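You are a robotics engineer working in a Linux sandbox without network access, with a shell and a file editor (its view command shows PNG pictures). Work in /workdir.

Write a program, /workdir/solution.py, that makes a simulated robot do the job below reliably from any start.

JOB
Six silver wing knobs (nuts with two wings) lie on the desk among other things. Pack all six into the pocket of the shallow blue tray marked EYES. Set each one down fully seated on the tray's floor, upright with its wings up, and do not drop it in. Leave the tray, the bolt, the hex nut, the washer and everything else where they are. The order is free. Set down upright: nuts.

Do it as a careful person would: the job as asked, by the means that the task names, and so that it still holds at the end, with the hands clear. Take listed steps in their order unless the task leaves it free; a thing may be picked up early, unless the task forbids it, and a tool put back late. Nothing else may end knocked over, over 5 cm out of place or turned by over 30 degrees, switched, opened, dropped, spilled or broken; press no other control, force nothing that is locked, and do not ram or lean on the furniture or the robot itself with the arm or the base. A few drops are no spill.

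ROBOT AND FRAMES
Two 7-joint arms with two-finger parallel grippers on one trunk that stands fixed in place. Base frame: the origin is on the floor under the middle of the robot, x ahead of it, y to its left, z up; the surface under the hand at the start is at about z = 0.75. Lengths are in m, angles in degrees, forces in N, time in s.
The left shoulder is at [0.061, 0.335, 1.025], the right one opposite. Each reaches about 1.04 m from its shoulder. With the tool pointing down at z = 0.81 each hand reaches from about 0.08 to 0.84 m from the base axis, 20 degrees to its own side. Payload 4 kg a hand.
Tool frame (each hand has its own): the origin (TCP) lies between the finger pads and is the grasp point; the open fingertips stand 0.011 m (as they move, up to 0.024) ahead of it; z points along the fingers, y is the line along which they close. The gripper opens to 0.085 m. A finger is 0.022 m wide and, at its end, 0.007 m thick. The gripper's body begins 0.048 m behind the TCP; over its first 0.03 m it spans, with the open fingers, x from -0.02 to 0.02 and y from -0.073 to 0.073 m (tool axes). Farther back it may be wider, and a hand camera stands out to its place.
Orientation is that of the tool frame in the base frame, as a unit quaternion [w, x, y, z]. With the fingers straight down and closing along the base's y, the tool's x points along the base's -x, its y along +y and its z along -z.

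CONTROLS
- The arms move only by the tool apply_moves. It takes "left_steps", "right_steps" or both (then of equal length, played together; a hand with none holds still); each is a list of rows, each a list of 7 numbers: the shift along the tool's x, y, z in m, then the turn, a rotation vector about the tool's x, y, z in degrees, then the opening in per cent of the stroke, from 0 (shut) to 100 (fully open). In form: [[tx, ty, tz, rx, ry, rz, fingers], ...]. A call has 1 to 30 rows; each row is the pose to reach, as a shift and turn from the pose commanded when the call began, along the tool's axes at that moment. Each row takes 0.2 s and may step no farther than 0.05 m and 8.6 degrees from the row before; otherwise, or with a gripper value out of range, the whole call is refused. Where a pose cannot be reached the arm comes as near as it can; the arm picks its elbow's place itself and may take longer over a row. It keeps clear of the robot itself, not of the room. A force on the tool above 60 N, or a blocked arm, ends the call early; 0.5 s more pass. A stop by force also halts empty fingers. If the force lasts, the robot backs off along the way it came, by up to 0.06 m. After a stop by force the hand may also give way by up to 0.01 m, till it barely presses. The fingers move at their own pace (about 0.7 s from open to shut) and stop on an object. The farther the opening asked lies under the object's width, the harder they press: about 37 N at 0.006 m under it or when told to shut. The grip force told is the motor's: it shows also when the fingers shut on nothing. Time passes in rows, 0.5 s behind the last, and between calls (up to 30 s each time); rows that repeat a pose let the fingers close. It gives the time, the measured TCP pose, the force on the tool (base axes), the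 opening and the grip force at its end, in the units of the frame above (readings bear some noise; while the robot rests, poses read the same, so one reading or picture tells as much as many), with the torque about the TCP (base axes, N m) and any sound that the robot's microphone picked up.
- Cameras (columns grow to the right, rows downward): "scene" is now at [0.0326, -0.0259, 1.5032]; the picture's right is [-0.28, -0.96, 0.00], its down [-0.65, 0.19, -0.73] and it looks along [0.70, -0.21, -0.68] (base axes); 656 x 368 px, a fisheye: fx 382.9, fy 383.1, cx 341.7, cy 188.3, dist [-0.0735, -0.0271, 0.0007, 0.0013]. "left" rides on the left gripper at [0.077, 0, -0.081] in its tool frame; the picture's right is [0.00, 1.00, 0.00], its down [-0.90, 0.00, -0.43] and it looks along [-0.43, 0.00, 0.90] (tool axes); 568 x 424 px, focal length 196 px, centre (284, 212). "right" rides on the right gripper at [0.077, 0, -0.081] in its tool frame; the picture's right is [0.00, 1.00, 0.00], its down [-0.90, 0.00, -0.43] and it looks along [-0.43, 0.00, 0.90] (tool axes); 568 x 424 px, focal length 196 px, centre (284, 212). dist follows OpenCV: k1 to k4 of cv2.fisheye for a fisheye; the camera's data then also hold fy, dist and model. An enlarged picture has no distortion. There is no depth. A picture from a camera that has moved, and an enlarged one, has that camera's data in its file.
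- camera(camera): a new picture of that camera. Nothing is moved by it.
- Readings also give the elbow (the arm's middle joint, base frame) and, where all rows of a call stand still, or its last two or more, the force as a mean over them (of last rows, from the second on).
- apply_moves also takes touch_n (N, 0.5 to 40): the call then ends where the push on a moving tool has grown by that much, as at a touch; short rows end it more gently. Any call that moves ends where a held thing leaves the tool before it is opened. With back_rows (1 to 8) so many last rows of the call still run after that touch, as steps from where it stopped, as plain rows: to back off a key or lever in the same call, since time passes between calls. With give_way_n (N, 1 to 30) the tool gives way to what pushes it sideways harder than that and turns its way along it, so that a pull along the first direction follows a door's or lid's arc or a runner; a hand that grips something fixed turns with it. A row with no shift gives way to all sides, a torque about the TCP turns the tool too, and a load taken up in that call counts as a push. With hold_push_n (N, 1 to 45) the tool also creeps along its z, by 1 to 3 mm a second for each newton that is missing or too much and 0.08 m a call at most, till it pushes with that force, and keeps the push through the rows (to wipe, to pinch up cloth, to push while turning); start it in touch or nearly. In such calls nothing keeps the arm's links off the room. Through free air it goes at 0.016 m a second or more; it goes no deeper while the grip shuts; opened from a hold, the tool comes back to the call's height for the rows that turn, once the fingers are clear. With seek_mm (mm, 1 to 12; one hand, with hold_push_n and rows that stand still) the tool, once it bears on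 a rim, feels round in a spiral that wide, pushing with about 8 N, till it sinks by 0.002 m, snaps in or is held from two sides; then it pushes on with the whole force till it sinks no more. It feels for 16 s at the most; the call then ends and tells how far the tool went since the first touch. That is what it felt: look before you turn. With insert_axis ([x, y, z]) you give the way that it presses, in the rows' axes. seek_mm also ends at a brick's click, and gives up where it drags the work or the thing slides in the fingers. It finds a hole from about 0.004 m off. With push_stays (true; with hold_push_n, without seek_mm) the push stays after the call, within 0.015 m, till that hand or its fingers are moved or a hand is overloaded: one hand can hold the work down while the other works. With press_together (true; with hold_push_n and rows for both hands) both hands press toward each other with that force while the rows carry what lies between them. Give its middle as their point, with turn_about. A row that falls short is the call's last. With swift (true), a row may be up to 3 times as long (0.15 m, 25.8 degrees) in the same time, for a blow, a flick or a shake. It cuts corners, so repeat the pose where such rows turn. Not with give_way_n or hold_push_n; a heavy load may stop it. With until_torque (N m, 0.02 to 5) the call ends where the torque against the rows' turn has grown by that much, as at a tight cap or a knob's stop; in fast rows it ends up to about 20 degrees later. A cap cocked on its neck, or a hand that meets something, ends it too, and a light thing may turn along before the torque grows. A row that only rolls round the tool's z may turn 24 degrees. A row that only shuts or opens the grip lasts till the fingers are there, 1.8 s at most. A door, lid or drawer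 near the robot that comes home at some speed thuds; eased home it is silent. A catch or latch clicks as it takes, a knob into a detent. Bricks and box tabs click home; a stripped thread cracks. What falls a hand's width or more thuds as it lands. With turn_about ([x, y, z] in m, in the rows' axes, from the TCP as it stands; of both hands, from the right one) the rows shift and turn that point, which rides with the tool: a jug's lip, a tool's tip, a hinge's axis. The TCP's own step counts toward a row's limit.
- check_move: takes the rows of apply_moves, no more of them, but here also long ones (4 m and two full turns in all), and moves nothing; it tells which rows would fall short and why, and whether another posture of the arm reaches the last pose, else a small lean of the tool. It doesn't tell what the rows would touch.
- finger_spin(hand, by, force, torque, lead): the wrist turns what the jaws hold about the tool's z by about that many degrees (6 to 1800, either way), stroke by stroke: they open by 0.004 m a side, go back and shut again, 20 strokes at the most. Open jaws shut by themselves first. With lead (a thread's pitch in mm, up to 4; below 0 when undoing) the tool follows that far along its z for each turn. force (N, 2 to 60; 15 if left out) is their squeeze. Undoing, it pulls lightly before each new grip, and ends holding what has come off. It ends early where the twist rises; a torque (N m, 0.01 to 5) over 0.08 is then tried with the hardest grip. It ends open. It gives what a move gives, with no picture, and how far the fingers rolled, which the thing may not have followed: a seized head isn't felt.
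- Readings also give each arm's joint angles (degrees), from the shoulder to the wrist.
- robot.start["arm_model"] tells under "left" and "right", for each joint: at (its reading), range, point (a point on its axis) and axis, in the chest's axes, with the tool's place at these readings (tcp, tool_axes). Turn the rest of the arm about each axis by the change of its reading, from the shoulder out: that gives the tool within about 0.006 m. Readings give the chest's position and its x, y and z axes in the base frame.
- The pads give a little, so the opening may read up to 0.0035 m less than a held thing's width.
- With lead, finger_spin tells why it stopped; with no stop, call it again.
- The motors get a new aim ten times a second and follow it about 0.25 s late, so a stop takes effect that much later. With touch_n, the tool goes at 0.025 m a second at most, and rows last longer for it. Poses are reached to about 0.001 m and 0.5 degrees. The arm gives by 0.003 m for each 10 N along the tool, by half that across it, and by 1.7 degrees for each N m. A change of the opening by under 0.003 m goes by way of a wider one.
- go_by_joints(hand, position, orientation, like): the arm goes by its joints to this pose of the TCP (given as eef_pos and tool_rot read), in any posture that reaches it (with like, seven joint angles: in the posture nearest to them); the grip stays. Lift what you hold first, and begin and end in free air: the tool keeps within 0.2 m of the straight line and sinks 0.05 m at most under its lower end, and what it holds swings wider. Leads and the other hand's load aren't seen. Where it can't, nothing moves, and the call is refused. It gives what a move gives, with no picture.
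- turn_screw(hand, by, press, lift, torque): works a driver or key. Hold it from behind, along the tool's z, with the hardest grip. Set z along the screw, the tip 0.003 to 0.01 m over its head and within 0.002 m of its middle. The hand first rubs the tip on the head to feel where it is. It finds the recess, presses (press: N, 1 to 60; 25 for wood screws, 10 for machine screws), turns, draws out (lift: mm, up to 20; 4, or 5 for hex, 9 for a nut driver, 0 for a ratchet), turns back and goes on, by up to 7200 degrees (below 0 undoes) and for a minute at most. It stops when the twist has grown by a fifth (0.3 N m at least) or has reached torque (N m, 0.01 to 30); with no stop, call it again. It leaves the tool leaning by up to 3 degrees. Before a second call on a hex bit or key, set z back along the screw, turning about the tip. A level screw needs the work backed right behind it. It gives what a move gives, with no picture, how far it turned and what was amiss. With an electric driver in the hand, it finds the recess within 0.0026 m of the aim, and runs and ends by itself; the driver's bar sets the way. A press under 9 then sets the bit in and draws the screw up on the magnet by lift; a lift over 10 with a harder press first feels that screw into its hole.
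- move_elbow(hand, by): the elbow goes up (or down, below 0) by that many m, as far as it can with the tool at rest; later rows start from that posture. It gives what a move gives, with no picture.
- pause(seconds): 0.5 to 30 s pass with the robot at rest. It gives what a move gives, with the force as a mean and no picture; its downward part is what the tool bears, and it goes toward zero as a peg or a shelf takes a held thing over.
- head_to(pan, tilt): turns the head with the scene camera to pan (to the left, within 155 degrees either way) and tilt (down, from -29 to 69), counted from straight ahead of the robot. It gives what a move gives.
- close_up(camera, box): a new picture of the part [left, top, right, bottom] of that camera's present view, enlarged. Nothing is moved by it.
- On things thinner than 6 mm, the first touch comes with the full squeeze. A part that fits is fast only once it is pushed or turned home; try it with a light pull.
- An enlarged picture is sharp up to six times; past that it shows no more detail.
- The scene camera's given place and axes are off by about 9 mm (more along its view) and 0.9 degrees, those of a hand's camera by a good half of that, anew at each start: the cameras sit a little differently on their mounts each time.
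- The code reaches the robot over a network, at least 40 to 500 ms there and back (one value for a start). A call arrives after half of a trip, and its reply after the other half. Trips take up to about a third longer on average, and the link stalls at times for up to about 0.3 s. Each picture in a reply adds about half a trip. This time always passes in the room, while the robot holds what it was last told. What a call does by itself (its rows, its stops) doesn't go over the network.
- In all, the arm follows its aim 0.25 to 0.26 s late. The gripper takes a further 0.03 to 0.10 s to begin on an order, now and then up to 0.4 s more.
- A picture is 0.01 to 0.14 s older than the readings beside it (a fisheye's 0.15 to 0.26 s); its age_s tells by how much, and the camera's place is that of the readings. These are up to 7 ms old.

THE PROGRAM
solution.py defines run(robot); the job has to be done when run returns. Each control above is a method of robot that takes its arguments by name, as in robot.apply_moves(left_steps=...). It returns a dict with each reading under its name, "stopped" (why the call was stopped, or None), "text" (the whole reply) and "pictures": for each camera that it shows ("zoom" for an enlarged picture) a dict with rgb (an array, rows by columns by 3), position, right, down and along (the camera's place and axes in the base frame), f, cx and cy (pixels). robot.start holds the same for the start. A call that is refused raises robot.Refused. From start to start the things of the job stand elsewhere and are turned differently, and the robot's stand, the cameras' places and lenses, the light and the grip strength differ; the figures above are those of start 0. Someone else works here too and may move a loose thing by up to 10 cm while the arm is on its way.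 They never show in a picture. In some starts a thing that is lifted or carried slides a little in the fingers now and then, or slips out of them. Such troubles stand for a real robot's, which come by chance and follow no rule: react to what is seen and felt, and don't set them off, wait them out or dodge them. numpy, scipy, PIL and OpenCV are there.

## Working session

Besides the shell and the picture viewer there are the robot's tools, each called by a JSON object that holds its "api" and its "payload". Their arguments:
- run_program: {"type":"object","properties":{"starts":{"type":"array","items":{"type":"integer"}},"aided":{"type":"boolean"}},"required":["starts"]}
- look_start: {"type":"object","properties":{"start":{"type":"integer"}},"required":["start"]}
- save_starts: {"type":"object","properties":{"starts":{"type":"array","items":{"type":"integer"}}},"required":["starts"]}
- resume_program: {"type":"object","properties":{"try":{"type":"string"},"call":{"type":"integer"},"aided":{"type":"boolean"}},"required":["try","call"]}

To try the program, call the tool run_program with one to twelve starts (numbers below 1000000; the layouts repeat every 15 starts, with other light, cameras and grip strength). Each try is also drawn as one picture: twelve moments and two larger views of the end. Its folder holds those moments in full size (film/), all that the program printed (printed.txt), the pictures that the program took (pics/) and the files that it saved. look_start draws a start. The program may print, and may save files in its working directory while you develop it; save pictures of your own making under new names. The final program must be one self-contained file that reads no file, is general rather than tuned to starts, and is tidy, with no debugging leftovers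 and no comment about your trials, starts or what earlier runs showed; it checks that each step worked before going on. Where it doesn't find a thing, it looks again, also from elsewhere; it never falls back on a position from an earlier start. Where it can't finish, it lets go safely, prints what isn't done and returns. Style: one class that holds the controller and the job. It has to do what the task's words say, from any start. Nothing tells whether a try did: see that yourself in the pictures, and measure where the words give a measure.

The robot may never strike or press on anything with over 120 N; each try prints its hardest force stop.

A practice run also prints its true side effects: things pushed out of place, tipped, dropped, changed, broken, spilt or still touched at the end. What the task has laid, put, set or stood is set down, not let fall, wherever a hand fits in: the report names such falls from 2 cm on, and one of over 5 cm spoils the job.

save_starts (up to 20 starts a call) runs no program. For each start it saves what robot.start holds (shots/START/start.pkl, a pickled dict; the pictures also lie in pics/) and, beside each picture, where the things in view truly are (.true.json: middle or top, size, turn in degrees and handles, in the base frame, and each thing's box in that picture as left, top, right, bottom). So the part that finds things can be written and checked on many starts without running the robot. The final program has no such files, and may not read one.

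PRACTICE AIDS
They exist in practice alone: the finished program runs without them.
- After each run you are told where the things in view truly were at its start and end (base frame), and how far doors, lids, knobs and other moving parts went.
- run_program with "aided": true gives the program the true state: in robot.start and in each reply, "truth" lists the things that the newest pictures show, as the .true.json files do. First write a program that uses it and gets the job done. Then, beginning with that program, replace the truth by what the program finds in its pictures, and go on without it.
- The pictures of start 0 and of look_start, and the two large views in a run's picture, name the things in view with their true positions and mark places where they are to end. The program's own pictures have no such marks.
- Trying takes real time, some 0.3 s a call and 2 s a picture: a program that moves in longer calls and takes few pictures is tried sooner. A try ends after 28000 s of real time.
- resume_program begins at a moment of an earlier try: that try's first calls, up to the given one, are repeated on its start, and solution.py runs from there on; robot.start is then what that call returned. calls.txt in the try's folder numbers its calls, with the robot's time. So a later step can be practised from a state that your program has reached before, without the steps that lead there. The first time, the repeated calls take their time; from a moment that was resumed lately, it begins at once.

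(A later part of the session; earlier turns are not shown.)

```bash
cd /workdir/dev; wc -l core.py; sed -n 1,380p core.py
```

```text
1075 core.py
"""Packs the six wing nuts into the blue tray, each set down upright on its floor.

A hand's pose is (x, y, z, yaw, tilt): the fingers point down, lean by `tilt` about the line along which they
close, and are turned by `yaw` about the vertical. Yaw is not wrapped, as the wrist cannot turn round and round.
Things are found by fitting their edges to the hand cameras' pictures. Whatever is not seen to be bare desk is
an obstacle in a height map, against which all grips and routes are planned.
"""
import cv2
import numpy as np
from scipy import ndimage, optimize
from scipy.spatial.transform import Rotation

NUT_COUNT = 6
DESK_Z = 0.75

# The wing nut, with its wings along x and its origin half way up.
NUT_MIDDLE, HUB_HEIGHT, HUB_FOOT, HUB_TOP, BORE, WING_HALF = 0.0096, 0.0092, 0.008, 0.0063, 0.00365, 0.00135
WING_OUTLINE = 1e-3 * np.array([(7.6, 2.7), (15.7, 9.7), (18.0, 13.0), (19.1, 15.7), (18.5, 18.0), (16.2, 19.1),
                                (14.0, 18.6), (12.5, 17.0), (5.4, 9.0)])
WING_SPAN, WING_TIP = 0.0382, 0.0157  # across the wings' tips, and their height
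RESTS = {"upright": (0, NUT_MIDDLE), "on its hub": (90, 0.0062), "on its tips": (114, 0.0052)}  # roll, origin's height

# The tray, with its long side along x, and the six places in it, where the wings lie along y.
TRAY_HALF = np.array([0.0695, 0.0495])
TRAY_HEIGHT, TRAY_CORNER, TRAY_WALL, TRAY_FLOOR = 0.032, 0.007, 0.0035, 0.004
SLOTS = [(x, y) for x in (0.0, -0.037, 0.037) for y in (-0.022, 0.022)]

# The robot.
SIDES = {"left": 1, "right": -1}
SHOULDER = np.array([0.061, 0.335, 1.025])
UPPER_ARM, FOREARM, WRIST, SWIVEL, STROKE = 0.4208, 0.3143, 0.3096, np.radians(22), 0.085
POSTURE = [-15, 28, -45, 88, 20, 75, 145]
PARKED = {"left": np.array([0.38, 0.5, 0.96, 90, 0]), "right": np.array([0.38, -0.5, 0.96, 270, 0])}
EYE = np.array([0.0772, -0.0002, -0.0814])
EYE_AXES = np.array([[0, 1, 0], [-0.9026, 0, -0.4305], [-0.4305, 0, 0.9026]]).T
PAD_EDGES = 1e-3 * np.array([[(-11.6, 0, -6.4), (-11.6, 0, -37.4)], [(10.4, 1.6, -5.4), (10.4, 1.6, -37.4)],
                             [(10.4, 6.8, -5.4), (10.4, 6.8, -37.4)], [(9.2, 0.3, -2.3), (9.2, 6.5, -2.3)],
                             [(10.4, 2, -38.2), (10.4, 6.5, -38.2)]])

# The holds on a nut: the point between the pads, its width there, what the grip then reads, and a cost.
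HOLDS = {"hub": ((0, 0, 0), 2 * HUB_FOOT, 0.013, 0.0),
         "tips": ((0, 0, WING_TIP - NUT_MIDDLE), WING_SPAN, 0.0372, 0.3),
         "fore wing": ((0.018, 0, WING_TIP - NUT_MIDDLE), 2 * WING_HALF, 0.0027, 0.6),
         "hind wing": ((-0.018, 0, WING_TIP - NUT_MIDDLE), 2 * WING_HALF, 0.0027, 0.6),
         "ends": ((0, 0, 0), 2 * NUT_MIDDLE, 0.014, 0.6)}
TILTS = (0, 10, -10, 17, -17, 24, -24, 31, -31, 38, -38, 45)
SKEWS = (0, 17, -17)
WIDE_GAP, NARROW_GAP = 0.012, 0.005  # how much wider than the nut the fingers open
CARRY_HEIGHT = 0.042  # of the nut's underside over the desk
HOPELESS = 9.0  # the cost from which a way to move a nut is not tried
OVERSHOOT = 0.004  # how far below the floor a touch is sought

# The height map.
CELL, CORNER, GRID = 0.002, np.array([0.15, -0.7]), (480, 620)
LEVELS = 1e-3 * np.r_[0:60:4, 60:140:10, 140:451:50]


def turn(axis, degrees):
    c, s = np.cos(np.radians(degrees)), np.sin(np.radians(degrees))
    i, j = {"x": (1, 2), "y": (2, 0), "z": (0, 1)}[axis]
    m = np.eye(3)
    m[i, i], m[i, j], m[j, i], m[j, j] = c, -s, s, c
    return m


def unit(v):
    return v / np.linalg.norm(v, axis=-1, keepdims=True)


def apart(a, b):
    """The level distance between points."""
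    return np.linalg.norm(np.asarray(a)[..., :2] - np.asarray(b)[..., :2], axis=-1)


def ring(radius, z, n=24):
    a = np.linspace(0, 2 * np.pi, n, endpoint=False)
    return np.stack([radius * np.cos(a), radius * np.sin(a), np.full(n, z)], 1)


def climb(score, start, steps, fineness):
    """The best point of a score near a start."""
    start, steps = np.array(start, float), np.array(steps, float)
    options = dict(initial_simplex=np.vstack([np.zeros(len(start)), np.eye(len(start))]), xatol=fineness, fatol=1,
                   maxfev=50 * len(start))
    best = optimize.minimize(lambda v: -score(start + v * steps), 0 * start, method="Nelder-Mead", options=options)
    return start + best.x * steps


# ---------------------------------------------------------------------------------------------------- shapes

HUB = np.vstack([ring(HUB_FOOT, -NUT_MIDDLE), ring(HUB_TOP, HUB_HEIGHT - NUT_MIDDLE)])
WINGS = [np.array([(side * u, t, z - NUT_MIDDLE) for u, z in WING_OUTLINE for t in (-WING_HALF, WING_HALF)])
         for side in (1, -1)]
FACES = {1: [ring(r, HUB_HEIGHT - NUT_MIDDLE) for r in (BORE, HUB_TOP)],
         -1: [ring(r, -NUT_MIDDLE) for r in (BORE, HUB_FOOT)]}
NUT_POINTS = np.vstack([HUB[::2], *WINGS])


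def nut_axes(nut):
    return turn("z", nut["yaw"]) @ turn("x", RESTS[nut["rest"]][0])


def tray_rim(tray):
    """The outline of a tray that stands at (x, y, yaw)."""
    corners = (TRAY_HALF - TRAY_CORNER) * [(1, 1), (-1, 1), (-1, -1), (1, -1)]
    a = np.radians(90 * np.arange(4)[:, None] + np.linspace(0, 90, 4))
    points = corners[:, None] + TRAY_CORNER * np.stack([np.cos(a), np.sin(a)], -1)
    return points.reshape(-1, 2) @ turn("z", tray[2])[:2, :2].T + tray[:2]


def distance_to_nut(nut, points):
    x, y, z = ((points - nut["centre"]) @ nut_axes(nut)).T
    hub = np.hypot(np.maximum(np.hypot(x, y) - HUB_FOOT, 0), np.maximum(z + NUT_MIDDLE - HUB_HEIGHT, 0))
    wings = np.maximum(np.abs([x, y, z]) - [[WING_SPAN / 2], [WING_HALF], [NUT_MIDDLE]], 0)
    return np.minimum(hub, np.linalg.norm(wings, axis=0))


def distance_to_walls(tray, points):
    x, y = (np.abs((points[:, :2] - tray[:2]) @ turn("z", tray[2])[:2, :2]) - TRAY_HALF + TRAY_CORNER).T
    outside = np.hypot(np.maximum(x, 0), np.maximum(y, 0)) + np.minimum(np.maximum(x, y), 0) - TRAY_CORNER
    level = np.maximum(np.abs(outside + TRAY_WALL / 2) - TRAY_WALL / 2, 0)
    return np.hypot(level, np.maximum(points[:, 2] - DESK_Z - TRAY_HEIGHT, 0))


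def tool_axes(poses):
    yaw, tilt = np.radians(poses[..., 3]), np.radians(poses[..., 4])
    cy, sy, ct, st = np.cos(yaw), np.sin(yaw), np.cos(tilt), np.sin(tilt)
    rows = [(-cy * ct, -sy, -cy * st), (-sy * ct, cy, -sy * st), (st, 0 * st, -ct)]
    return np.stack([np.stack(row, -1) for row in rows], -2)


def raised(poses, by):
    return poses + np.array([0, 0, by, 0, 0])


def tip_reach(width):
    """How far the fingertips stand ahead of the TCP at an opening."""
    return np.sqrt(0.0575 ** 2 - (width / 2 - 0.0055) ** 2) - 0.033


def box_edges(low, high, step):
    ticks = [np.linspace(a, b, 1 + int(np.ceil((b - a) / step))) for a, b in zip(low, high)]
    points = np.stack(np.meshgrid(*ticks), -1).reshape(-1, 3)
    return points[(np.isclose(points, low) | np.isclose(points, high)).sum(1) >= 2]


def hand_shape(width, load=None, step=0.0035):
    """Balls (x, y, z, radius) in the tool frame that cover the hand at an opening, and the points of its load."""
    tip, half = tip_reach(width), width / 2
    finger = [((-0.011, half, tip - 0.006), (0.011, half + 0.007, tip), step, 0.0),
              ((-0.011, half, tip - 0.038), (0.011, half + 0.013, tip - 0.006), step, 0.0),
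              ((-0.02, 0, tip - 0.046), (0.02, half + 0.024, tip - 0.04), 2 * step, 0.0),
              ((-0.02, 0, tip - 0.065), (0.02, half + 0.033, tip - 0.05), 3 * step, 0.002),
              ((-0.02, 0, -0.08), (0.02, max(0.066, half + 0.033), -0.052), 4 * step, 0.003)]
    body = [((-0.057, -0.019, -0.12), (0, 0.019, -0.08), 4 * step, 0.004),
            ((0.04, -0.022, -0.116), (0.096, 0.022, -0.082), 4 * step, 0.004),
            ((0, -0.045, -0.16), (0.074, 0.045, -0.128), 6 * step, 0.004)]
    fingers, bodies = ([np.insert(box_edges(*box), 3, radius, 1) for *box, radius in part] for part in (finger, body))
    column = [(0, 0, z, 0.05 if z > -0.25 else 0.07) for z in np.arange(-0.085, -0.34, -0.02)]
    carried = [] if load is None else [np.insert(load, 3, 0.0, 1)]
    return np.vstack(fingers + [f * (1, -1, 1, 1) for f in fingers] + bodies + [column] + carried)


def grips(nut):
    """The ways to hold a nut. `skew` is the hand's yaw less the nut's, `swing` a change of tilt that stands it up."""
    upright = nut["rest"] == "upright"
    if upright:
        skews = {"hub": SKEWS, "tips": np.add(SKEWS, 90), "fore wing": (0,), "hind wing": (0,)}
        ways = [(hold, skew, tilt, 0) for hold in skews for skew in skews[hold] for tilt in TILTS]
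    else:
        skews = {"tips": (90, -90), "ends": (0, 180)}
        ways = [(hold, skew, tilt, 0) for hold in skews for skew in skews[hold] for tilt in TILTS[:7]]
        ways += [("tips", -90, 52, -90), ("tips", 90, -40, 90)]
    for hold, skew, tilt, swing in ways:
        point, width, reading, cost = HOLDS[hold]
        cost += 0.3 * (tilt / 30) ** 2 + 0.15 * (skew % 90 != 0) + 0.05 * (tilt < 0) + 2 * (not upright and not swing)
        poses = np.array([(0, 0, 0, nut["yaw"] + skew + k, tilt) for k in range(-720, 721, 180 if upright else 360)])
        axes = tool_axes(poses)
        held = axes[0].T @ nut_axes(nut)
        if upright and hold != "hub":
            centre = (0, 0, tip_reach(width) - 0.008) - held @ point
        else:
            low_corner = np.array([-0.011 * np.sign(tilt), 0, tip_reach(width)])
            centre = low_corner * (min(abs(tilt) / 44, 1), 1, 1) - held @ point
            centre += axes[0, 2] * (nut["centre"][2] - nut["floor"] - 0.001 * upright - (centre - low_corner) @ axes[0, 2])
        poses[:, :3] = nut["centre"] - axes @ centre
        for gap, more in ((WIDE_GAP, 0.0), (NARROW_GAP, 0.4)):
            yield dict(poses=poses, skew=skew, tilt=tilt, swing=swing, width=width, opening=width + gap, hold=hold,
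                       reading=reading, cost=cost + more, centre=centre, load=NUT_POINTS @ held.T + centre)


def arm_shape(side, poses):
    """Wrist and elbow at these poses, and how far, in degrees or mm, the arm is beyond what it does with ease."""
    axes = tool_axes(poses)
    wrist = poses[..., :3] - WRIST * axes[..., 2]
    shoulder = SHOULDER * (1, side, 1)
    span = np.linalg.norm(wrist - shoulder, axis=-1, keepdims=True)
    way = (wrist - shoulder) / span
    out = unit(np.cross((0, 0, 1), way))
    along = (UPPER_ARM ** 2 - FOREARM ** 2 + span ** 2) / (2 * span)
    across = np.sqrt(np.maximum(UPPER_ARM ** 2 - along ** 2, 0))
    elbow = shoulder + along * way + across * (np.cos(SWIVEL) * np.cross(way, out) + side * np.sin(SWIVEL) * out)
    forearm = np.einsum("...i,...ij->...j", unit(wrist - elbow), axes)
    bend = np.degrees(np.arccos(forearm[..., 2]))
    roughly = poses[..., 3] - np.degrees(np.arctan2(way[..., 1], way[..., 0]))
    roll = roughly + (np.degrees(np.arctan2(-forearm[..., 1], -forearm[..., 0])) - roughly + 180) % 360 - 180
    steep = np.degrees(np.arcsin(way[..., 2]) + np.arctan2(across, along)[..., 0])
    beyond = [1000 * (span[..., 0] - 0.721), 1000 * (0.27 - span[..., 0]), 3 * (steep - 79), bend - 108, 22 - bend,
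              np.abs(roll - 180) - 150, 1000 * (0.3 - poses[..., 0]), 1000 * (-0.25 - side * poses[..., 1])]
    return wrist, elbow, np.max(beyond, 0)


# -------------------------------------------------------------------------------------------------- pictures

def project(pic, points):
    """Array indices (column, row) of points in a picture."""
    d = np.asarray(points) - pic["position"]
    depth = np.maximum(d @ pic["along"], 1e-3)
    return np.stack([pic["cx"] + pic["f"] * (d @ pic["right"]) / depth,
                     pic["cy"] + pic["f"] * (d @ pic["down"]) / depth], -1) - 0.5


def on_plane(pic, uv, z):
    """The point at height z that a picture shows at (column, row)."""
    ray = pic["f"] * pic["along"] + (uv[0] + 0.5 - pic["cx"]) * pic["right"] + (uv[1] + 0.5 - pic["cy"]) * pic["down"]
    return pic["position"] + ray * (z - pic["position"][2]) / ray[2]


def shifted(pic, offset):
    """A picture with its camera moved by (right, down, along) and rolled about its view."""
    axes = np.column_stack([pic["right"], pic["down"], pic["along"]])
    right, down, along = (axes @ turn("z", offset[3])).T
    return dict(pic, position=pic["position"] + axes @ offset[:3], right=right, down=down, along=along)


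def sample(image, uv):
    uv = np.asarray(uv, np.float32)
    return cv2.remap(image, uv[..., 0], uv[..., 1], cv2.INTER_LINEAR)


def patch(pic, point, half, pixel):
    """The picture as its camera would take it when aimed at the point, at a set scale."""
    along = unit(point - pic["position"])
    right = unit(pic["right"] - along * (along @ pic["right"]))
    down = np.cross(along, right)
    n = 2 * int(half / pixel)
    t = (np.arange(n) + 0.5 - n / 2) * pixel
    uv = project(pic, point + t[None, :, None] * right + t[:, None, None] * down).astype(np.float32)
    shrink = np.linalg.norm(uv[n // 2, n // 2] - uv[n // 2, n // 2 - 1])
    rgb = cv2.GaussianBlur(pic["rgb"], (0, 0), 0.45 * shrink) if 1.2 < shrink < 10 else pic["rgb"]
    rgb = cv2.remap(rgb, uv[..., 0], uv[..., 1], cv2.INTER_CUBIC, borderMode=cv2.BORDER_REPLICATE)
    return dict(rgb=rgb, position=pic["position"], right=right, down=down, along=along, cx=n / 2, cy=n / 2,
                f=np.linalg.norm(point - pic["position"]) / pixel)


def gradients(rgb, blur):
    logs = np.log(cv2.GaussianBlur(rgb.astype(np.float32), (0, 0), blur) + 12)
    return logs, cv2.Sobel(logs, cv2.CV_32F, 1, 0, scale=1 / 8), cv2.Sobel(logs, cv2.CV_32F, 0, 1, scale=1 / 8)


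def edge_field(rgb, blur, soft):
    """Edge strength, which saturates at a slope of `soft`, times (cos, sin) of twice the edge normal's angle."""
    _, gx, gy = gradients(rgb, blur)
    power = (gx * gx + gy * gy).mean(2) + soft ** 2
    return np.dstack([(gx * gx - gy * gy).mean(2), (2 * gx * gy).mean(2)]) / power[..., None]


def doubled(normals):
    x, y = normals.T
    return np.stack([x * x - y * y, 2 * x * y], 1)


def blueness(rgb):
    c = cv2.GaussianBlur(rgb.astype(np.float32), (0, 0), 0.6)
    return (c[..., 2] - c[..., 0]) / (c[..., 2] + c[..., 0] + 30)


def bare_desk(pic):
    """The pixels that show the bare desk: the bright stretch without edges that covers most before the robot."""
    logs, gx, gy = gradients(pic["rgb"], 0.8)
    light = logs.mean(2)
    smooth = (np.hypot(gx, gy).max(2) < 0.022) & (light > np.percentile(light, 90) - 0.95)
    smooth = cv2.erode((smooth & (blueness(pic["rgb"]) < 0.1)).astype(np.uint8), np.ones((3, 3), np.uint8))
    labels = cv2.connectedComponents(smooth, connectivity=4)[1]
    before = np.mgrid[0.3:0.9:0.01, -0.4:0.3:0.01, DESK_Z:DESK_Z + 0.5].reshape(3, -1).T
    uv = project(pic, before)
    uv = uv[np.all((uv >= 0) & (uv < labels.shape[::-1]), 1)].astype(int)
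    largest = 1 + np.bincount(labels[uv[:, 1], uv[:, 0]], minlength=2)[1:].argmax()
    return cv2.dilate((labels == largest).astype(np.uint8), np.ones((5, 5), np.uint8))


def outline(uv, spacing):
    """Evenly spaced points round the convex hull of picture points, their outward normals, and the hull."""
    hull = cv2.convexHull(uv.astype(np.float32))[:, 0].astype(float)
    side = np.roll(hull, -1, 0) - hull
    length = np.hypot(*side.T) + 1e-9
    ends = np.cumsum(length)
    at = np.linspace(0, ends[-1], 1 + int(ends[-1] / spacing), endpoint=False)
    k = np.searchsorted(ends, at)
    way = side / length[:, None]
    normal = np.stack([way[:, 1], -way[:, 0]], 1)
    return hull[k] + way[k] * (at - ends[k] + length[k])[:, None], normal[k], (hull, normal)


def depth_in(points, hull):
    """How far each point lies inside a hull from outline(); negative outside."""
    corner, normal = hull
    return ((corner * normal).sum(1) - points @ normal.T).min(1)


def nut_edges(pic, centre, axes):
    """The edges that a wing nut shows in a picture, as points and doubled normals."""
    shapes = [HUB, *WINGS, *FACES[1 if (pic["position"] - centre) @ axes[:, 2] > 0 else -1]]
    uv = np.split(project(pic, np.vstack(shapes) @ axes.T + centre), np.cumsum([len(s) for s in shapes])[:-1])
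    hub, left, right, bore, face = (outline(u, 2.5) for u in uv)
    points, normals = [], []
    for line in (hub, left, right, bore, face):
        covers = [hub] if line is left or line is right else [left, right]
        seen = np.all([depth_in(line[0], cover[2]) < -1 for cover in covers], 0)
        if line is face:
            seen &= depth_in(line[0], hub[2]) > 2
        points.append(line[0][seen])
        normals.append(line[1][seen])
    return np.vstack(points), doubled(np.vstack(normals))


def fit_nut(pic, near, floor, reach):
    """The wing nut, upright or lying, that explains the edges near a point; or None.

    Edges must agree in all directions, as those of a straight rim or a bolt do not.
    """
    view = patch(pic, np.array([near[0], near[1], floor + 0.008]), 0.026 + reach, 0.0004)
    fine = edge_field(view["rgb"], 1.0, 0.02)
    coarse = cv2.GaussianBlur(fine, (0, 0), 1.2)
    span = np.arange(-reach, reach + 1e-6, 0.0008) / 0.0004
    shifts = np.stack(np.meshgrid(span, span), -1).reshape(-1, 1, 2)
    best, nut = 0.0, None
    for rest, (roll, height) in RESTS.items():
        start = np.array([near[0], near[1], floor + height])

        def agreement(v):
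            points, angles = nut_edges(view, (v[0], v[1], start[2]), turn("z", v[2]) @ turn("x", roll))
            return (sample(fine, points[None])[0] * angles).sum(1), angles

        trials = []
        for yaw in range(0, 360 if roll else 180, 8 if roll else 6):
            points, angles = nut_edges(view, start, turn("z", yaw) @ turn("x", roll))
            scores = sample(coarse, points + shifts).reshape(len(shifts), -1) @ angles.ravel().astype(np.float32)
            centre = on_plane(view, project(view, start) + shifts[scores.argmax(), 0], start[2])
            trials.append((scores.max() / len(points), centre[0], centre[1], yaw))
        for trial in sorted(trials)[-2:]:
            v = climb(lambda v: agreement(v)[0].mean(), trial[1:], (0.0006, 0.0006, 2.5), 0.1)
            edges, angles = agreement(v)
            directions = np.maximum(angles @ ring(1, 0, 12)[:, :2].T, 0)
            score = (edges.mean() + (edges @ directions / directions.sum(0)).min()) / 2
            DBG_all = locals().get("DBG_all", []) + [(rest, np.round(v[:2], 4).tolist(), round(v[2]), round(float(score), 2))]
            if score > best:
                best, nut = score, dict(centre=np.array([v[0], v[1], start[2]]), yaw=v[2], rest=rest, floor=floor)
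        if best > 0.5 and not roll:
            break
    DBG("      fit", np.round(near[:2], 3), nut and nut["rest"], max(DBG_all[:2], key=lambda f: f[3]), max(DBG_all[2:], key=lambda f: f[3], default=None))
    return nut if nut and best > (0.4 if nut["rest"] == "upright" else 0.5) else None


def fit_tray(pic, starts):
    """The tray's (x, y, yaw) whose outline best parts blue from desk, and the share of that outline which does."""
    blue = np.clip((blueness(pic["rgb"]) - 0.03) / 0.2, 0, 1)
    light = cv2.GaussianBlur(pic["rgb"].astype(np.float32).mean(2), (0, 0), 0.6)
    desk = ((1 - blue) * np.clip(5 * light / np.percentile(light, 90) - 1.25, 0, 1)).astype(np.float32)

    def score(tray, offsets):
        corners = [np.insert(tray_rim(tray), 2, DESK_Z + z, 1) for z in (0, TRAY_HEIGHT)]
        points, normals, _ = outline(np.clip(project(pic, np.vstack(corners)), -2000, 2000), 4)
        steps = np.array(offsets)[:, None, None] * normals
        return (sample(blue, points - steps) * sample(desk, points + steps)).mean()

    def refined(tray, offsets, size):
        return climb(lambda v: score(v, offsets), tray, (size / 1000, size / 1000, size), 0.07)

    best = max((refined(start, (2, 5, 10, 20), 12) for start in starts), key=lambda v: score(v, (2, 5)))
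```

```bash
cd /workdir/dev; sed -n 380,720p core.py
```

```text
    best = max((refined(start, (2, 5, 10, 20), 12) for start in starts), key=lambda v: score(v, (2, 5)))
    best = refined(refined(best, (1, 2, 4), 3), (0.7, 1.5), 1)
    return best, score(best, (2,))


def fit_mount(pic, width):
    """How far a hand camera sits off its given place, from the finger pads' edges in its picture; and a score."""
    ends = np.concatenate([(PAD_EDGES + (0, width / 2, tip_reach(width))) * (1, side, 1) for side in (1, -1)])
    given = dict(pic, position=EYE, right=EYE_AXES[:, 0], down=EYE_AXES[:, 1], along=EYE_AXES[:, 2])
    t = np.linspace(0, 1, 12)[:, None]
    fine = edge_field(pic["rgb"], 1.2, 0.03)
    coarse = cv2.GaussianBlur(fine, (0, 0), 3)

    def score(offset, field):
        uv = project(shifted(given, offset), ends)
        angles = -doubled(unit(uv[:, 1] - uv[:, 0]))
        return (sample(field, uv[:, :1] * (1 - t) + uv[:, 1:] * t) * angles[:, None]).sum(2).mean()

    grid = 1e-3 * np.mgrid[-12:13, -12:13, -21:22:3, :1].reshape(4, -1).T
    trials = sorted(grid, key=lambda offset: score(offset, coarse))[-4:]
    for field in (coarse, fine):
        trials = [climb(lambda v: score(v, field), v, (0.0003, 0.0003, 0.001, 0.4), 0.05) for v in trials]
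    best = max(trials, key=lambda offset: score(offset, fine))
    return best, score(best, fine)


# ------------------------------------------------------------------------------------------------ height map

def cells(points):
    """The map's (row, column) under points."""
    index = np.rint((np.asarray(points)[..., :2] - CORNER) / CELL).astype(int)
    return np.clip(index[..., 0], 0, GRID[0] - 1), np.clip(index[..., 1], 0, GRID[1] - 1)


def footprint(points, grown=0.0):
    """The cells within a distance of the convex hull of points."""
    mask = np.zeros(GRID, np.uint8)
    corners = np.rint(16 * (np.asarray(points)[:, 1::-1] - CORNER[::-1]) / CELL).astype(np.int32)
    cv2.fillConvexPoly(mask, cv2.convexHull(corners), 1, shift=4)
    return room(mask == 0) <= grown if grown else mask > 0


def hull_of(mask):
    """The cells within the convex hull of a mask's cells."""
    return footprint(CORNER + CELL * np.argwhere(mask)) if mask.any() else mask


def room(free):
    """For each cell, the distance to the nearest one that is not free."""
    return CELL * cv2.distanceTransform(free.astype(np.uint8), cv2.DIST_L2, 5)


def from_above(pic, mask, height):
    """A mask of a picture's pixels as it falls on the map's cells at a height over the desk."""
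    lens = np.array([[pic["f"], 0, pic["cx"] - 0.5], [0, pic["f"], pic["cy"] - 0.5], [0, 0, 1]])
    plane = np.column_stack([(0, CELL, 0), (CELL, 0, 0), (*CORNER, DESK_Z + height) - pic["position"]])
    to_picture = lens @ np.array([pic["right"], pic["down"], pic["along"]]) @ plane
    flags = cv2.INTER_NEAREST | cv2.WARP_INVERSE_MAP
    ahead = to_picture[2, 0] * np.arange(GRID[1]) + to_picture[2, 1] * np.arange(GRID[0])[:, None] > -to_picture[2, 2]
    return (cv2.warpPerspective(mask.astype(np.uint8), to_picture, GRID[::-1], flags=flags) > 0) & ahead


def ceiling(pic, bare):
    """For each cell, the lowest level at which a ray passes over it to one of a picture's pixels of bare desk."""
    heights = np.full(GRID, LEVELS[-1], np.float32)
    for level in LEVELS[::-1]:
        heights[from_above(pic, bare, level)] = level
    return heights


def distance_field(top):
    """The distance to the nearest obstacle of a height map, for each level and cell."""
    flat = [np.clip(room(top <= level + 1e-4) - CELL / 2, 0, 1) ** 2 for level in LEVELS]
    field = np.array(flat)
    for k in range(1, len(LEVELS)):
        for j in range(k):
            np.minimum(field[k], flat[j] + np.float32((LEVELS[k] - LEVELS[j + 1]) ** 2), out=field[k])
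    return np.sqrt(field)


def risk(clearance, comfortable):
    """A cost that is nought from a comfortable clearance on and grows steeply toward none."""
    return np.maximum(1 - clearance / comfortable, 0) ** 2 + 4 * np.maximum(1 - clearance / 0.004, 0) ** 2


class NutPacker:
    """The controller and the job. A step that does not work raises RuntimeError; the job then looks again."""

    def __init__(self, robot):
        self.robot = robot
        self.readings = robot.start
        self.random = np.random.default_rng(0)
        self.mounts = {}  # each hand camera's offset from its given place
        self.openings = {hand: robot.start[hand + "_grip_width"] for hand in SIDES}
        self.working = None  # the hand that is over the desk; the other one is parked
        self.grip = None  # how that hand holds a nut, if it does
        self.top = np.full(GRID, LEVELS[-1], np.float32)
        self.desk = np.zeros(GRID, bool)
        self.field = None
        self.views = []  # the last pictures' places and ceilings
        self.tray, self.tray_score = None, 0.0
        self.nuts = []
        self.target = None  # the nut in work
        self.troubles = []  # where nuts stood with which something went wrong

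    # ------------------------------------------------------------------------------------------------ motion

    def axes(self, hand):
        return Rotation.from_quat(np.roll(self.readings[hand + "_tool_rot"], -1)).as_matrix()

    def pose(self, hand):
        position, axes, side = np.array(self.readings[hand + "_eef_pos"]), self.axes(hand), SIDES[hand]
        yaw = np.degrees(np.arctan2(-axes[0, 1], axes[1, 1]))
        way = position - SHOULDER * (1, side, 1)
        roughly = 180 - side * self.readings[hand + "_joint angles"][6] + np.degrees(np.arctan2(way[1], way[0]))
        tilt = np.degrees(np.arctan2(axes[2, 0], -axes[2, 2]))
        return np.array([*position, yaw + 360 * round((roughly - yaw) / 360), tilt])

    def play(self, hand, poses, **options):
        """Sends poses as the rows of one call; returns why it was stopped, if it was."""
        position, axes = np.array(self.readings[hand + "_eef_pos"]), self.axes(hand)
        turns = Rotation.from_matrix(axes.T @ tool_axes(poses)).as_rotvec(degrees=True)
        fingers = np.full(len(poses), min(100, 100 * self.openings[hand] / STROKE))
        rows = np.column_stack([(poses[:, :3] - position) @ axes, turns, fingers])
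        self.readings = self.robot.apply_moves(**{hand + "_steps": rows.tolist()}, **options)
        return self.readings["stopped"]

    def move(self, hand, *corners, step=0.03):
        """Goes in straight lines through poses, and checks that the hand got to the last one."""
        poses = [self.pose(hand)]
        for corner in corners:
            way = corner - poses[-1]
            rows = int(1 + max(np.linalg.norm(way[:3]) / step, np.linalg.norm(way[3:]) / 7.5))
            poses += list(np.linspace(poses[-1], corner, rows + 1)[1:])
        for part in np.array_split(np.array(poses[1:]), 1 + len(poses) // 22):
            stopped = self.play(hand, np.vstack([part, part[-1]]))
            miss = self.pose(hand) - part[-1]
            if stopped or np.linalg.norm(miss[:3]) > 0.008 or np.linalg.norm(miss[3:]) > 4:
                raise RuntimeError(f"the {hand} hand did not get where it was sent: {stopped or 'out of reach'}")
            if self.grip and not self.holding(hand):
                raise RuntimeError("the nut left the fingers")

    def lower(self, hand, goal):
        """Goes down to a pose, in stages that each correct the one before, until it touches something.

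        Returns how far above the pose it ended, and whether by a touch.
        """
        height = self.pose(hand)[2] - goal[2]
        for above, step in ((height - 0.012, 0.005), (0.01, 0.005), (0.0, 0.002)):
            start = self.pose(hand)
            rows = int(np.ceil((start[2] - goal[2] - above) / step))
            if rows > 0 and above >= 0:
                if self.play(hand, np.linspace(start, raised(goal, above), min(rows, 30) + 1)[1:], touch_n=3):
                    return self.pose(hand)[2] - goal[2], True
        return self.pose(hand)[2] - goal[2], False

    def set_fingers(self, hand, width):
        self.openings[hand] = width
        self.play(hand, np.array([self.pose(hand)] * 2))
        return self.readings[hand + "_grip_width"]

    def clear_the_view(self):
        """Brings both arms into their usual posture and out of the head camera's view of the desk."""
        for hand, side in SIDES.items():
            if np.abs(np.subtract(self.readings[hand + "_joint angles"], POSTURE)).max() > 75:
                x, y, _, yaw, tilt = self.pose(hand)
                self.play(hand, np.linspace(self.pose(hand), (min(x, 0.45), y, 1.19, yaw, tilt), 12))
                self.readings = self.robot.go_by_joints(hand=hand, position=[0.45, side * 0.22, 1.19],
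                                                        orientation=[0, 0, 1, 0], like=POSTURE)
            _, y, _, yaw, _ = self.pose(hand)
            self.move(hand, np.array([0.4, y, 0.96, yaw + side * 40, 0]), PARKED[hand])

    def take_turn(self, hand):
        """Makes a hand the working one, or neither of them, and parks the other."""
        if self.working not in (None, hand):
            self.travel(self.working, PARKED[self.working])
        self.working = hand

    # ---------------------------------------------------------------------------------------------- planning

    def distance(self, points):
        """How far points are from the height map, the tray's walls and the nuts other than the one in work."""
        if self.field is None:
            gap, nearest = ndimage.distance_transform_edt(~self.desk, CELL, return_indices=True)
            self.field = distance_field(np.where(gap < 0.05, self.top[tuple(nearest)], 0))
        level = np.clip(np.searchsorted(LEVELS, points[..., 2] - DESK_Z, "right") - 1, 0, None)
        distance = self.field[(level, *cells(points))]
        low = points[..., 2] < DESK_Z + 0.07
        some, nearest = points[low], distance[low]
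        if self.tray is not None:
            nearest = np.minimum(nearest, distance_to_walls(self.tray, some))
        for nut in self.nuts:
            if nut is not self.target:
                near = np.abs(some - nut["centre"]).max(1) < 0.06
                nearest[near] = np.minimum(nearest[near], distance_to_nut(nut, some[near]))
        distance[low] = nearest
        return distance

    def space_at(self, points, height=0.006):
        """How much free room there is round points (x, y) at a height over the desk."""
        return self.distance(np.insert(points[:, :2], 2, DESK_Z + height, 1))

    def judge(self, hand, poses, shape):
        """The clearance of hand and forearm at each pose, and how far the arm is beyond its ease there."""
        wrist, elbow, beyond = arm_shape(SIDES[hand], poses)
        points = poses[:, None, :3] + shape[:, :3] @ tool_axes(poses).transpose(0, 2, 1)
        forearm = wrist[:, None] + (elbow - wrist)[:, None] * np.linspace(0.1, 0.7, 7)[:, None]
        return np.minimum((self.distance(points) - shape[:, 3]).min(1), self.distance(forearm).min(1) - 0.06), beyond

    def costs(self, hand, poses, shape, comfortable, lift=0.0):
        """The cost of being at each pose, and of rising from it; infinite where that cannot be done."""
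        beyond = np.maximum(*(arm_shape(SIDES[hand], p)[2] for p in (poses, raised(poses, lift))))
        cost = np.full(len(poses), np.inf)
        for some in np.array_split(np.flatnonzero(beyond <= 0), 1 + len(poses) // 500):
            clearance = self.judge(hand, poses[some], shape)[0]
            cost[some] = np.where(clearance > 0.0012, risk(clearance, comfortable), np.inf)
        return cost + 0.2 * np.maximum(1 + beyond / 25, 0) ** 2

    def travel(self, hand, goal):
        """Goes to a pose by a short route that keeps clear of things, and a load low over the desk."""
        start = self.pose(hand)
        width = max(self.openings[hand], self.readings[hand + "_grip_width"])
        shape = hand_shape(width, self.grip["load"] if self.grip else None, 0.008)
        ends, beyond_ends = self.judge(hand, np.array([start, goal]), shape)
        lowest = min(start[2], goal[2])
        if ends[1] < -0.002:
            raise RuntimeError(f"there is no room for the {hand} hand where it is to go")

        def assess(vias, samples):
            """For routes by way of two poses each: their cost, and how much clearance and reach they lack."""
            corners = np.concatenate([[[start]] * len(vias), vias, [[goal]] * len(vias)], 1)
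            legs = np.diff(corners, axis=1)
            poses = corners[:, :-1, None] + legs[:, :, None] * np.linspace(0, 1, samples + 1)[1:, None]
            clearance, beyond = (v.reshape(poses.shape[:3]) for v in self.judge(hand, poses.reshape(-1, 5), shape))
            beyond = np.maximum(beyond - max(beyond_ends.max(), 0) - 5, 0)
            at_ends = [c - 0.0015 + 0.3 * np.maximum(apart(poses, end) - 0.03, 0) for c, end in zip(ends, (start, goal))]
            lack = np.maximum(np.minimum(np.minimum(*at_ends), 0.007) - clearance, 0) * 1000 + beyond
            toll = 1 + 3 * risk(clearance, 0.025) + 2 * lack
            if self.grip:
                toll += 60 * (poses[..., 2] - lowest) + 10 * ~self.desk[cells(poses)]
            lengths = np.linalg.norm(legs * (1, 1, 1, 0.001, 0.003), axis=2)
            return (lengths * toll.mean(2)).sum(1), clearance.min((1, 2)), lack.max((1, 2))

        straight = np.linspace(start, goal, 4)[1:3]
        for attempt in range(7):
            vias = straight
            for spread in (1, 0.7, 0.5, 0.3, 0.2, 0.1) if attempt else ():
                trials = vias + spread * self.random.normal(size=(60, 2, 5)) * (0.08, 0.08, 0.02 * attempt, 40, 15)
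                trials[..., 2] = np.maximum(trials[..., 2], lowest)
                trials[0] = vias
                vias = trials[assess(trials, 8 + 3 * attempt)[0].argmin()]
            _, clearance, lack = assess(vias[None], 60)
            if not lack and (attempt or clearance > min(0.025, ends.min() - 0.002)):
                DBG("   travel", hand, np.round(start, 3), np.round(goal, 3), "straight" if vias is straight else np.round(vias, 2).tolist(), "clear", np.round(clearance, 3), np.round(ends, 3), attempt)
                corners = [*vias, goal] if attempt else [goal]
                return self.move(hand, *corners, step=0.018 if self.grip or clearance < 0.015 else 0.035)
        raise RuntimeError(f"the {hand} hand finds no clear way")

    def go_to_see(self, target, distance, hands=SIDES, angles=(0, 12, 24), slant=0):
        """Brings a hand camera to where it sees a point, at one of some angles to the fingers; returns the hand.

        A slanting view is taken from a side from which there was none lately.
        """
        yaw, tilt, angle = (v.ravel() for v in np.meshgrid(np.arange(-30, 400, 15), (-24, -12, 0, 12, 24), angles))
        poses = np.column_stack([np.zeros((len(yaw), 3)), yaw, tilt])
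        axes = tool_axes(poses)
        sight = axes[..., 2] * np.cos(np.radians(angle))[:, None] - axes[..., 0] * np.sin(np.radians(angle))[:, None]
        eyes = (target[0], target[1], DESK_Z) - distance * sight
        poses[:, :3] = eyes - axes @ EYE
        stale = sum(0.015 * slant * np.exp(-apart(eyes, place) / 0.05) for place, _ in self.views)
        options = []
        for hand in hands:
            cost = self.costs(hand, poses, hand_shape(self.openings[hand], step=0.008), 0.04)
            cost += 0.01 * np.abs(np.abs(angle - tilt) - slant) + 0.003 * np.abs(tilt)
            cost += 0.001 * np.abs(yaw - self.pose(hand)[3]) + 0.4 * (hand != self.working)
            cost += np.where(poses[:, 2] < DESK_Z + 0.07, np.inf, 0) + stale
            options.append((cost.min(), hand, cost.argmin()))
        cost, hand, k = min(options)
        if not np.isfinite(cost):
            raise RuntimeError("no hand gets a view of that place")
        self.take_turn(hand)
        self.travel(hand, poses[k])
        return hand

    def best_place(self, hand, grip, spots, floor):
        """The cost and the pose for setting a held nut down on the best of some spots (x, y, wings' yaw, cost)."""
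        spots = np.vstack([spots - np.outer(spots[:, 2] // 180 - k, (0, 0, 180, 0)) for k in range(-1, 3)])
        poses = np.zeros((len(spots), 5))
        poses[:, 3:] = (grip["skew"], grip["tilt"] + grip["swing"])
        shape = hand_shape(grip["width"] + NARROW_GAP, grip["load"])
        poses[:, 2] = floor - (grip["load"] @ tool_axes(poses[0])[2]).min()
        poses[:, 3] += spots[:, 2]
        poses[:, :2] = spots[:, :2] - (tool_axes(poses) @ grip["centre"])[:, :2]
        cost = self.costs(hand, poses, shape, 0.008, CARRY_HEIGHT) + spots[:, 3]
        change = np.abs(poses - grip["pose"])
        cost += 0.0003 * change[:, 3] + 0.3 * ((apart(poses, grip["pose"]) > 0.008) | (change[:, 3] > 6))
        return cost.min(), poses[cost.argmin()]

    def tray_spots(self, anywhere=False):
        """The free slots of the tray, or all of its free floor, as spots for best_place()."""
        spin = turn("z", self.tray[2])[:2, :2].T
        slots = np.array(SLOTS) @ spin + self.tray[:2]
        slots = slots[self.space_at(slots) > HUB_FOOT + 0.004]
        if not anywhere:
            return np.array([(*slot, self.tray[2] + 90 + skew, (skew / 50) ** 2) for slot in slots
                             for skew in (0, 12, -12, 24, -24)]).reshape(-1, 4)
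        points = np.mgrid[-0.052:0.053:0.004, -0.032:0.033:0.004].reshape(2, -1).T @ spin + self.tray[:2]
        points = points[self.space_at(points) > HUB_FOOT + 0.005]
        off_slot = np.min([apart(points, slot) for slot in slots] + [np.full(len(points), 0.03)], 0)
        return np.array([(*points[k], self.tray[2] + yaw, 20 * off_slot[k]) for k in np.argsort(off_slot)[:60]
                         for yaw in range(0, 180, 22)]).reshape(-1, 4)

    def desk_spots(self, near):
        """Roomy spots on the desk that both hands reach, as spots for best_place()."""
        points = np.mgrid[0.38:0.7:0.02, -0.2:0.21:0.02].reshape(2, -1).T
        points = points[(room(self.desk)[cells(points)] > 0.03) & ~self.in_tray(points, 0.03)]
        cost = 20 * np.maximum(0.05 - self.space_at(points), 0) + 10 * np.maximum(0.14 - self.space_at(points, 0.08), 0)
        cost += 0.3 * apart(points, near) + apart(points, (0.5, 0)) ** 2
        return np.array([(*points[k], yaw, cost[k]) for k in np.argsort(cost)[:24:2] for yaw in range(0, 180, 30)])

    def in_tray(self, points, margin=0.0):
        if self.tray is None:
            return False
        across = (points[..., :2] - self.tray[:2]) @ turn("z", self.tray[2])[:2, :2]
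        return np.all(np.abs(across) < TRAY_HALF + margin, -1)

    def tries(self, nut):
        return sum(apart(nut["centre"], point) < 0.025 for point in self.troubles)

    def best_pick(self, hand, grip, doubt):
        """The cost of taking a nut with a grip, the hand, and the grip with its best pose."""
        cost = self.costs(hand, grip["poses"], hand_shape(grip["opening"]), 0.012, 0.06) + grip["cost"]
        change = np.abs(grip["poses"][:, 3:] - self.pose(hand)[3:])
        cost += 0.0003 * change[:, 0] + 0.1 * (change.max(1) > 20) + 0.15 * (hand != self.working)
        cost += doubt * self.random.random(len(cost))
        return cost.min(), hand, dict(grip, pose=grip["poses"][cost.argmin()])

    def best_transfer(self, nut, picks, tray_too=True):
        """Of some picks, the one with the best place for the nut: its cost, hand, grip, pose and floor.

        A slot of the tray comes first, then a handier spot on the desk, and last any other room in the tray.
```

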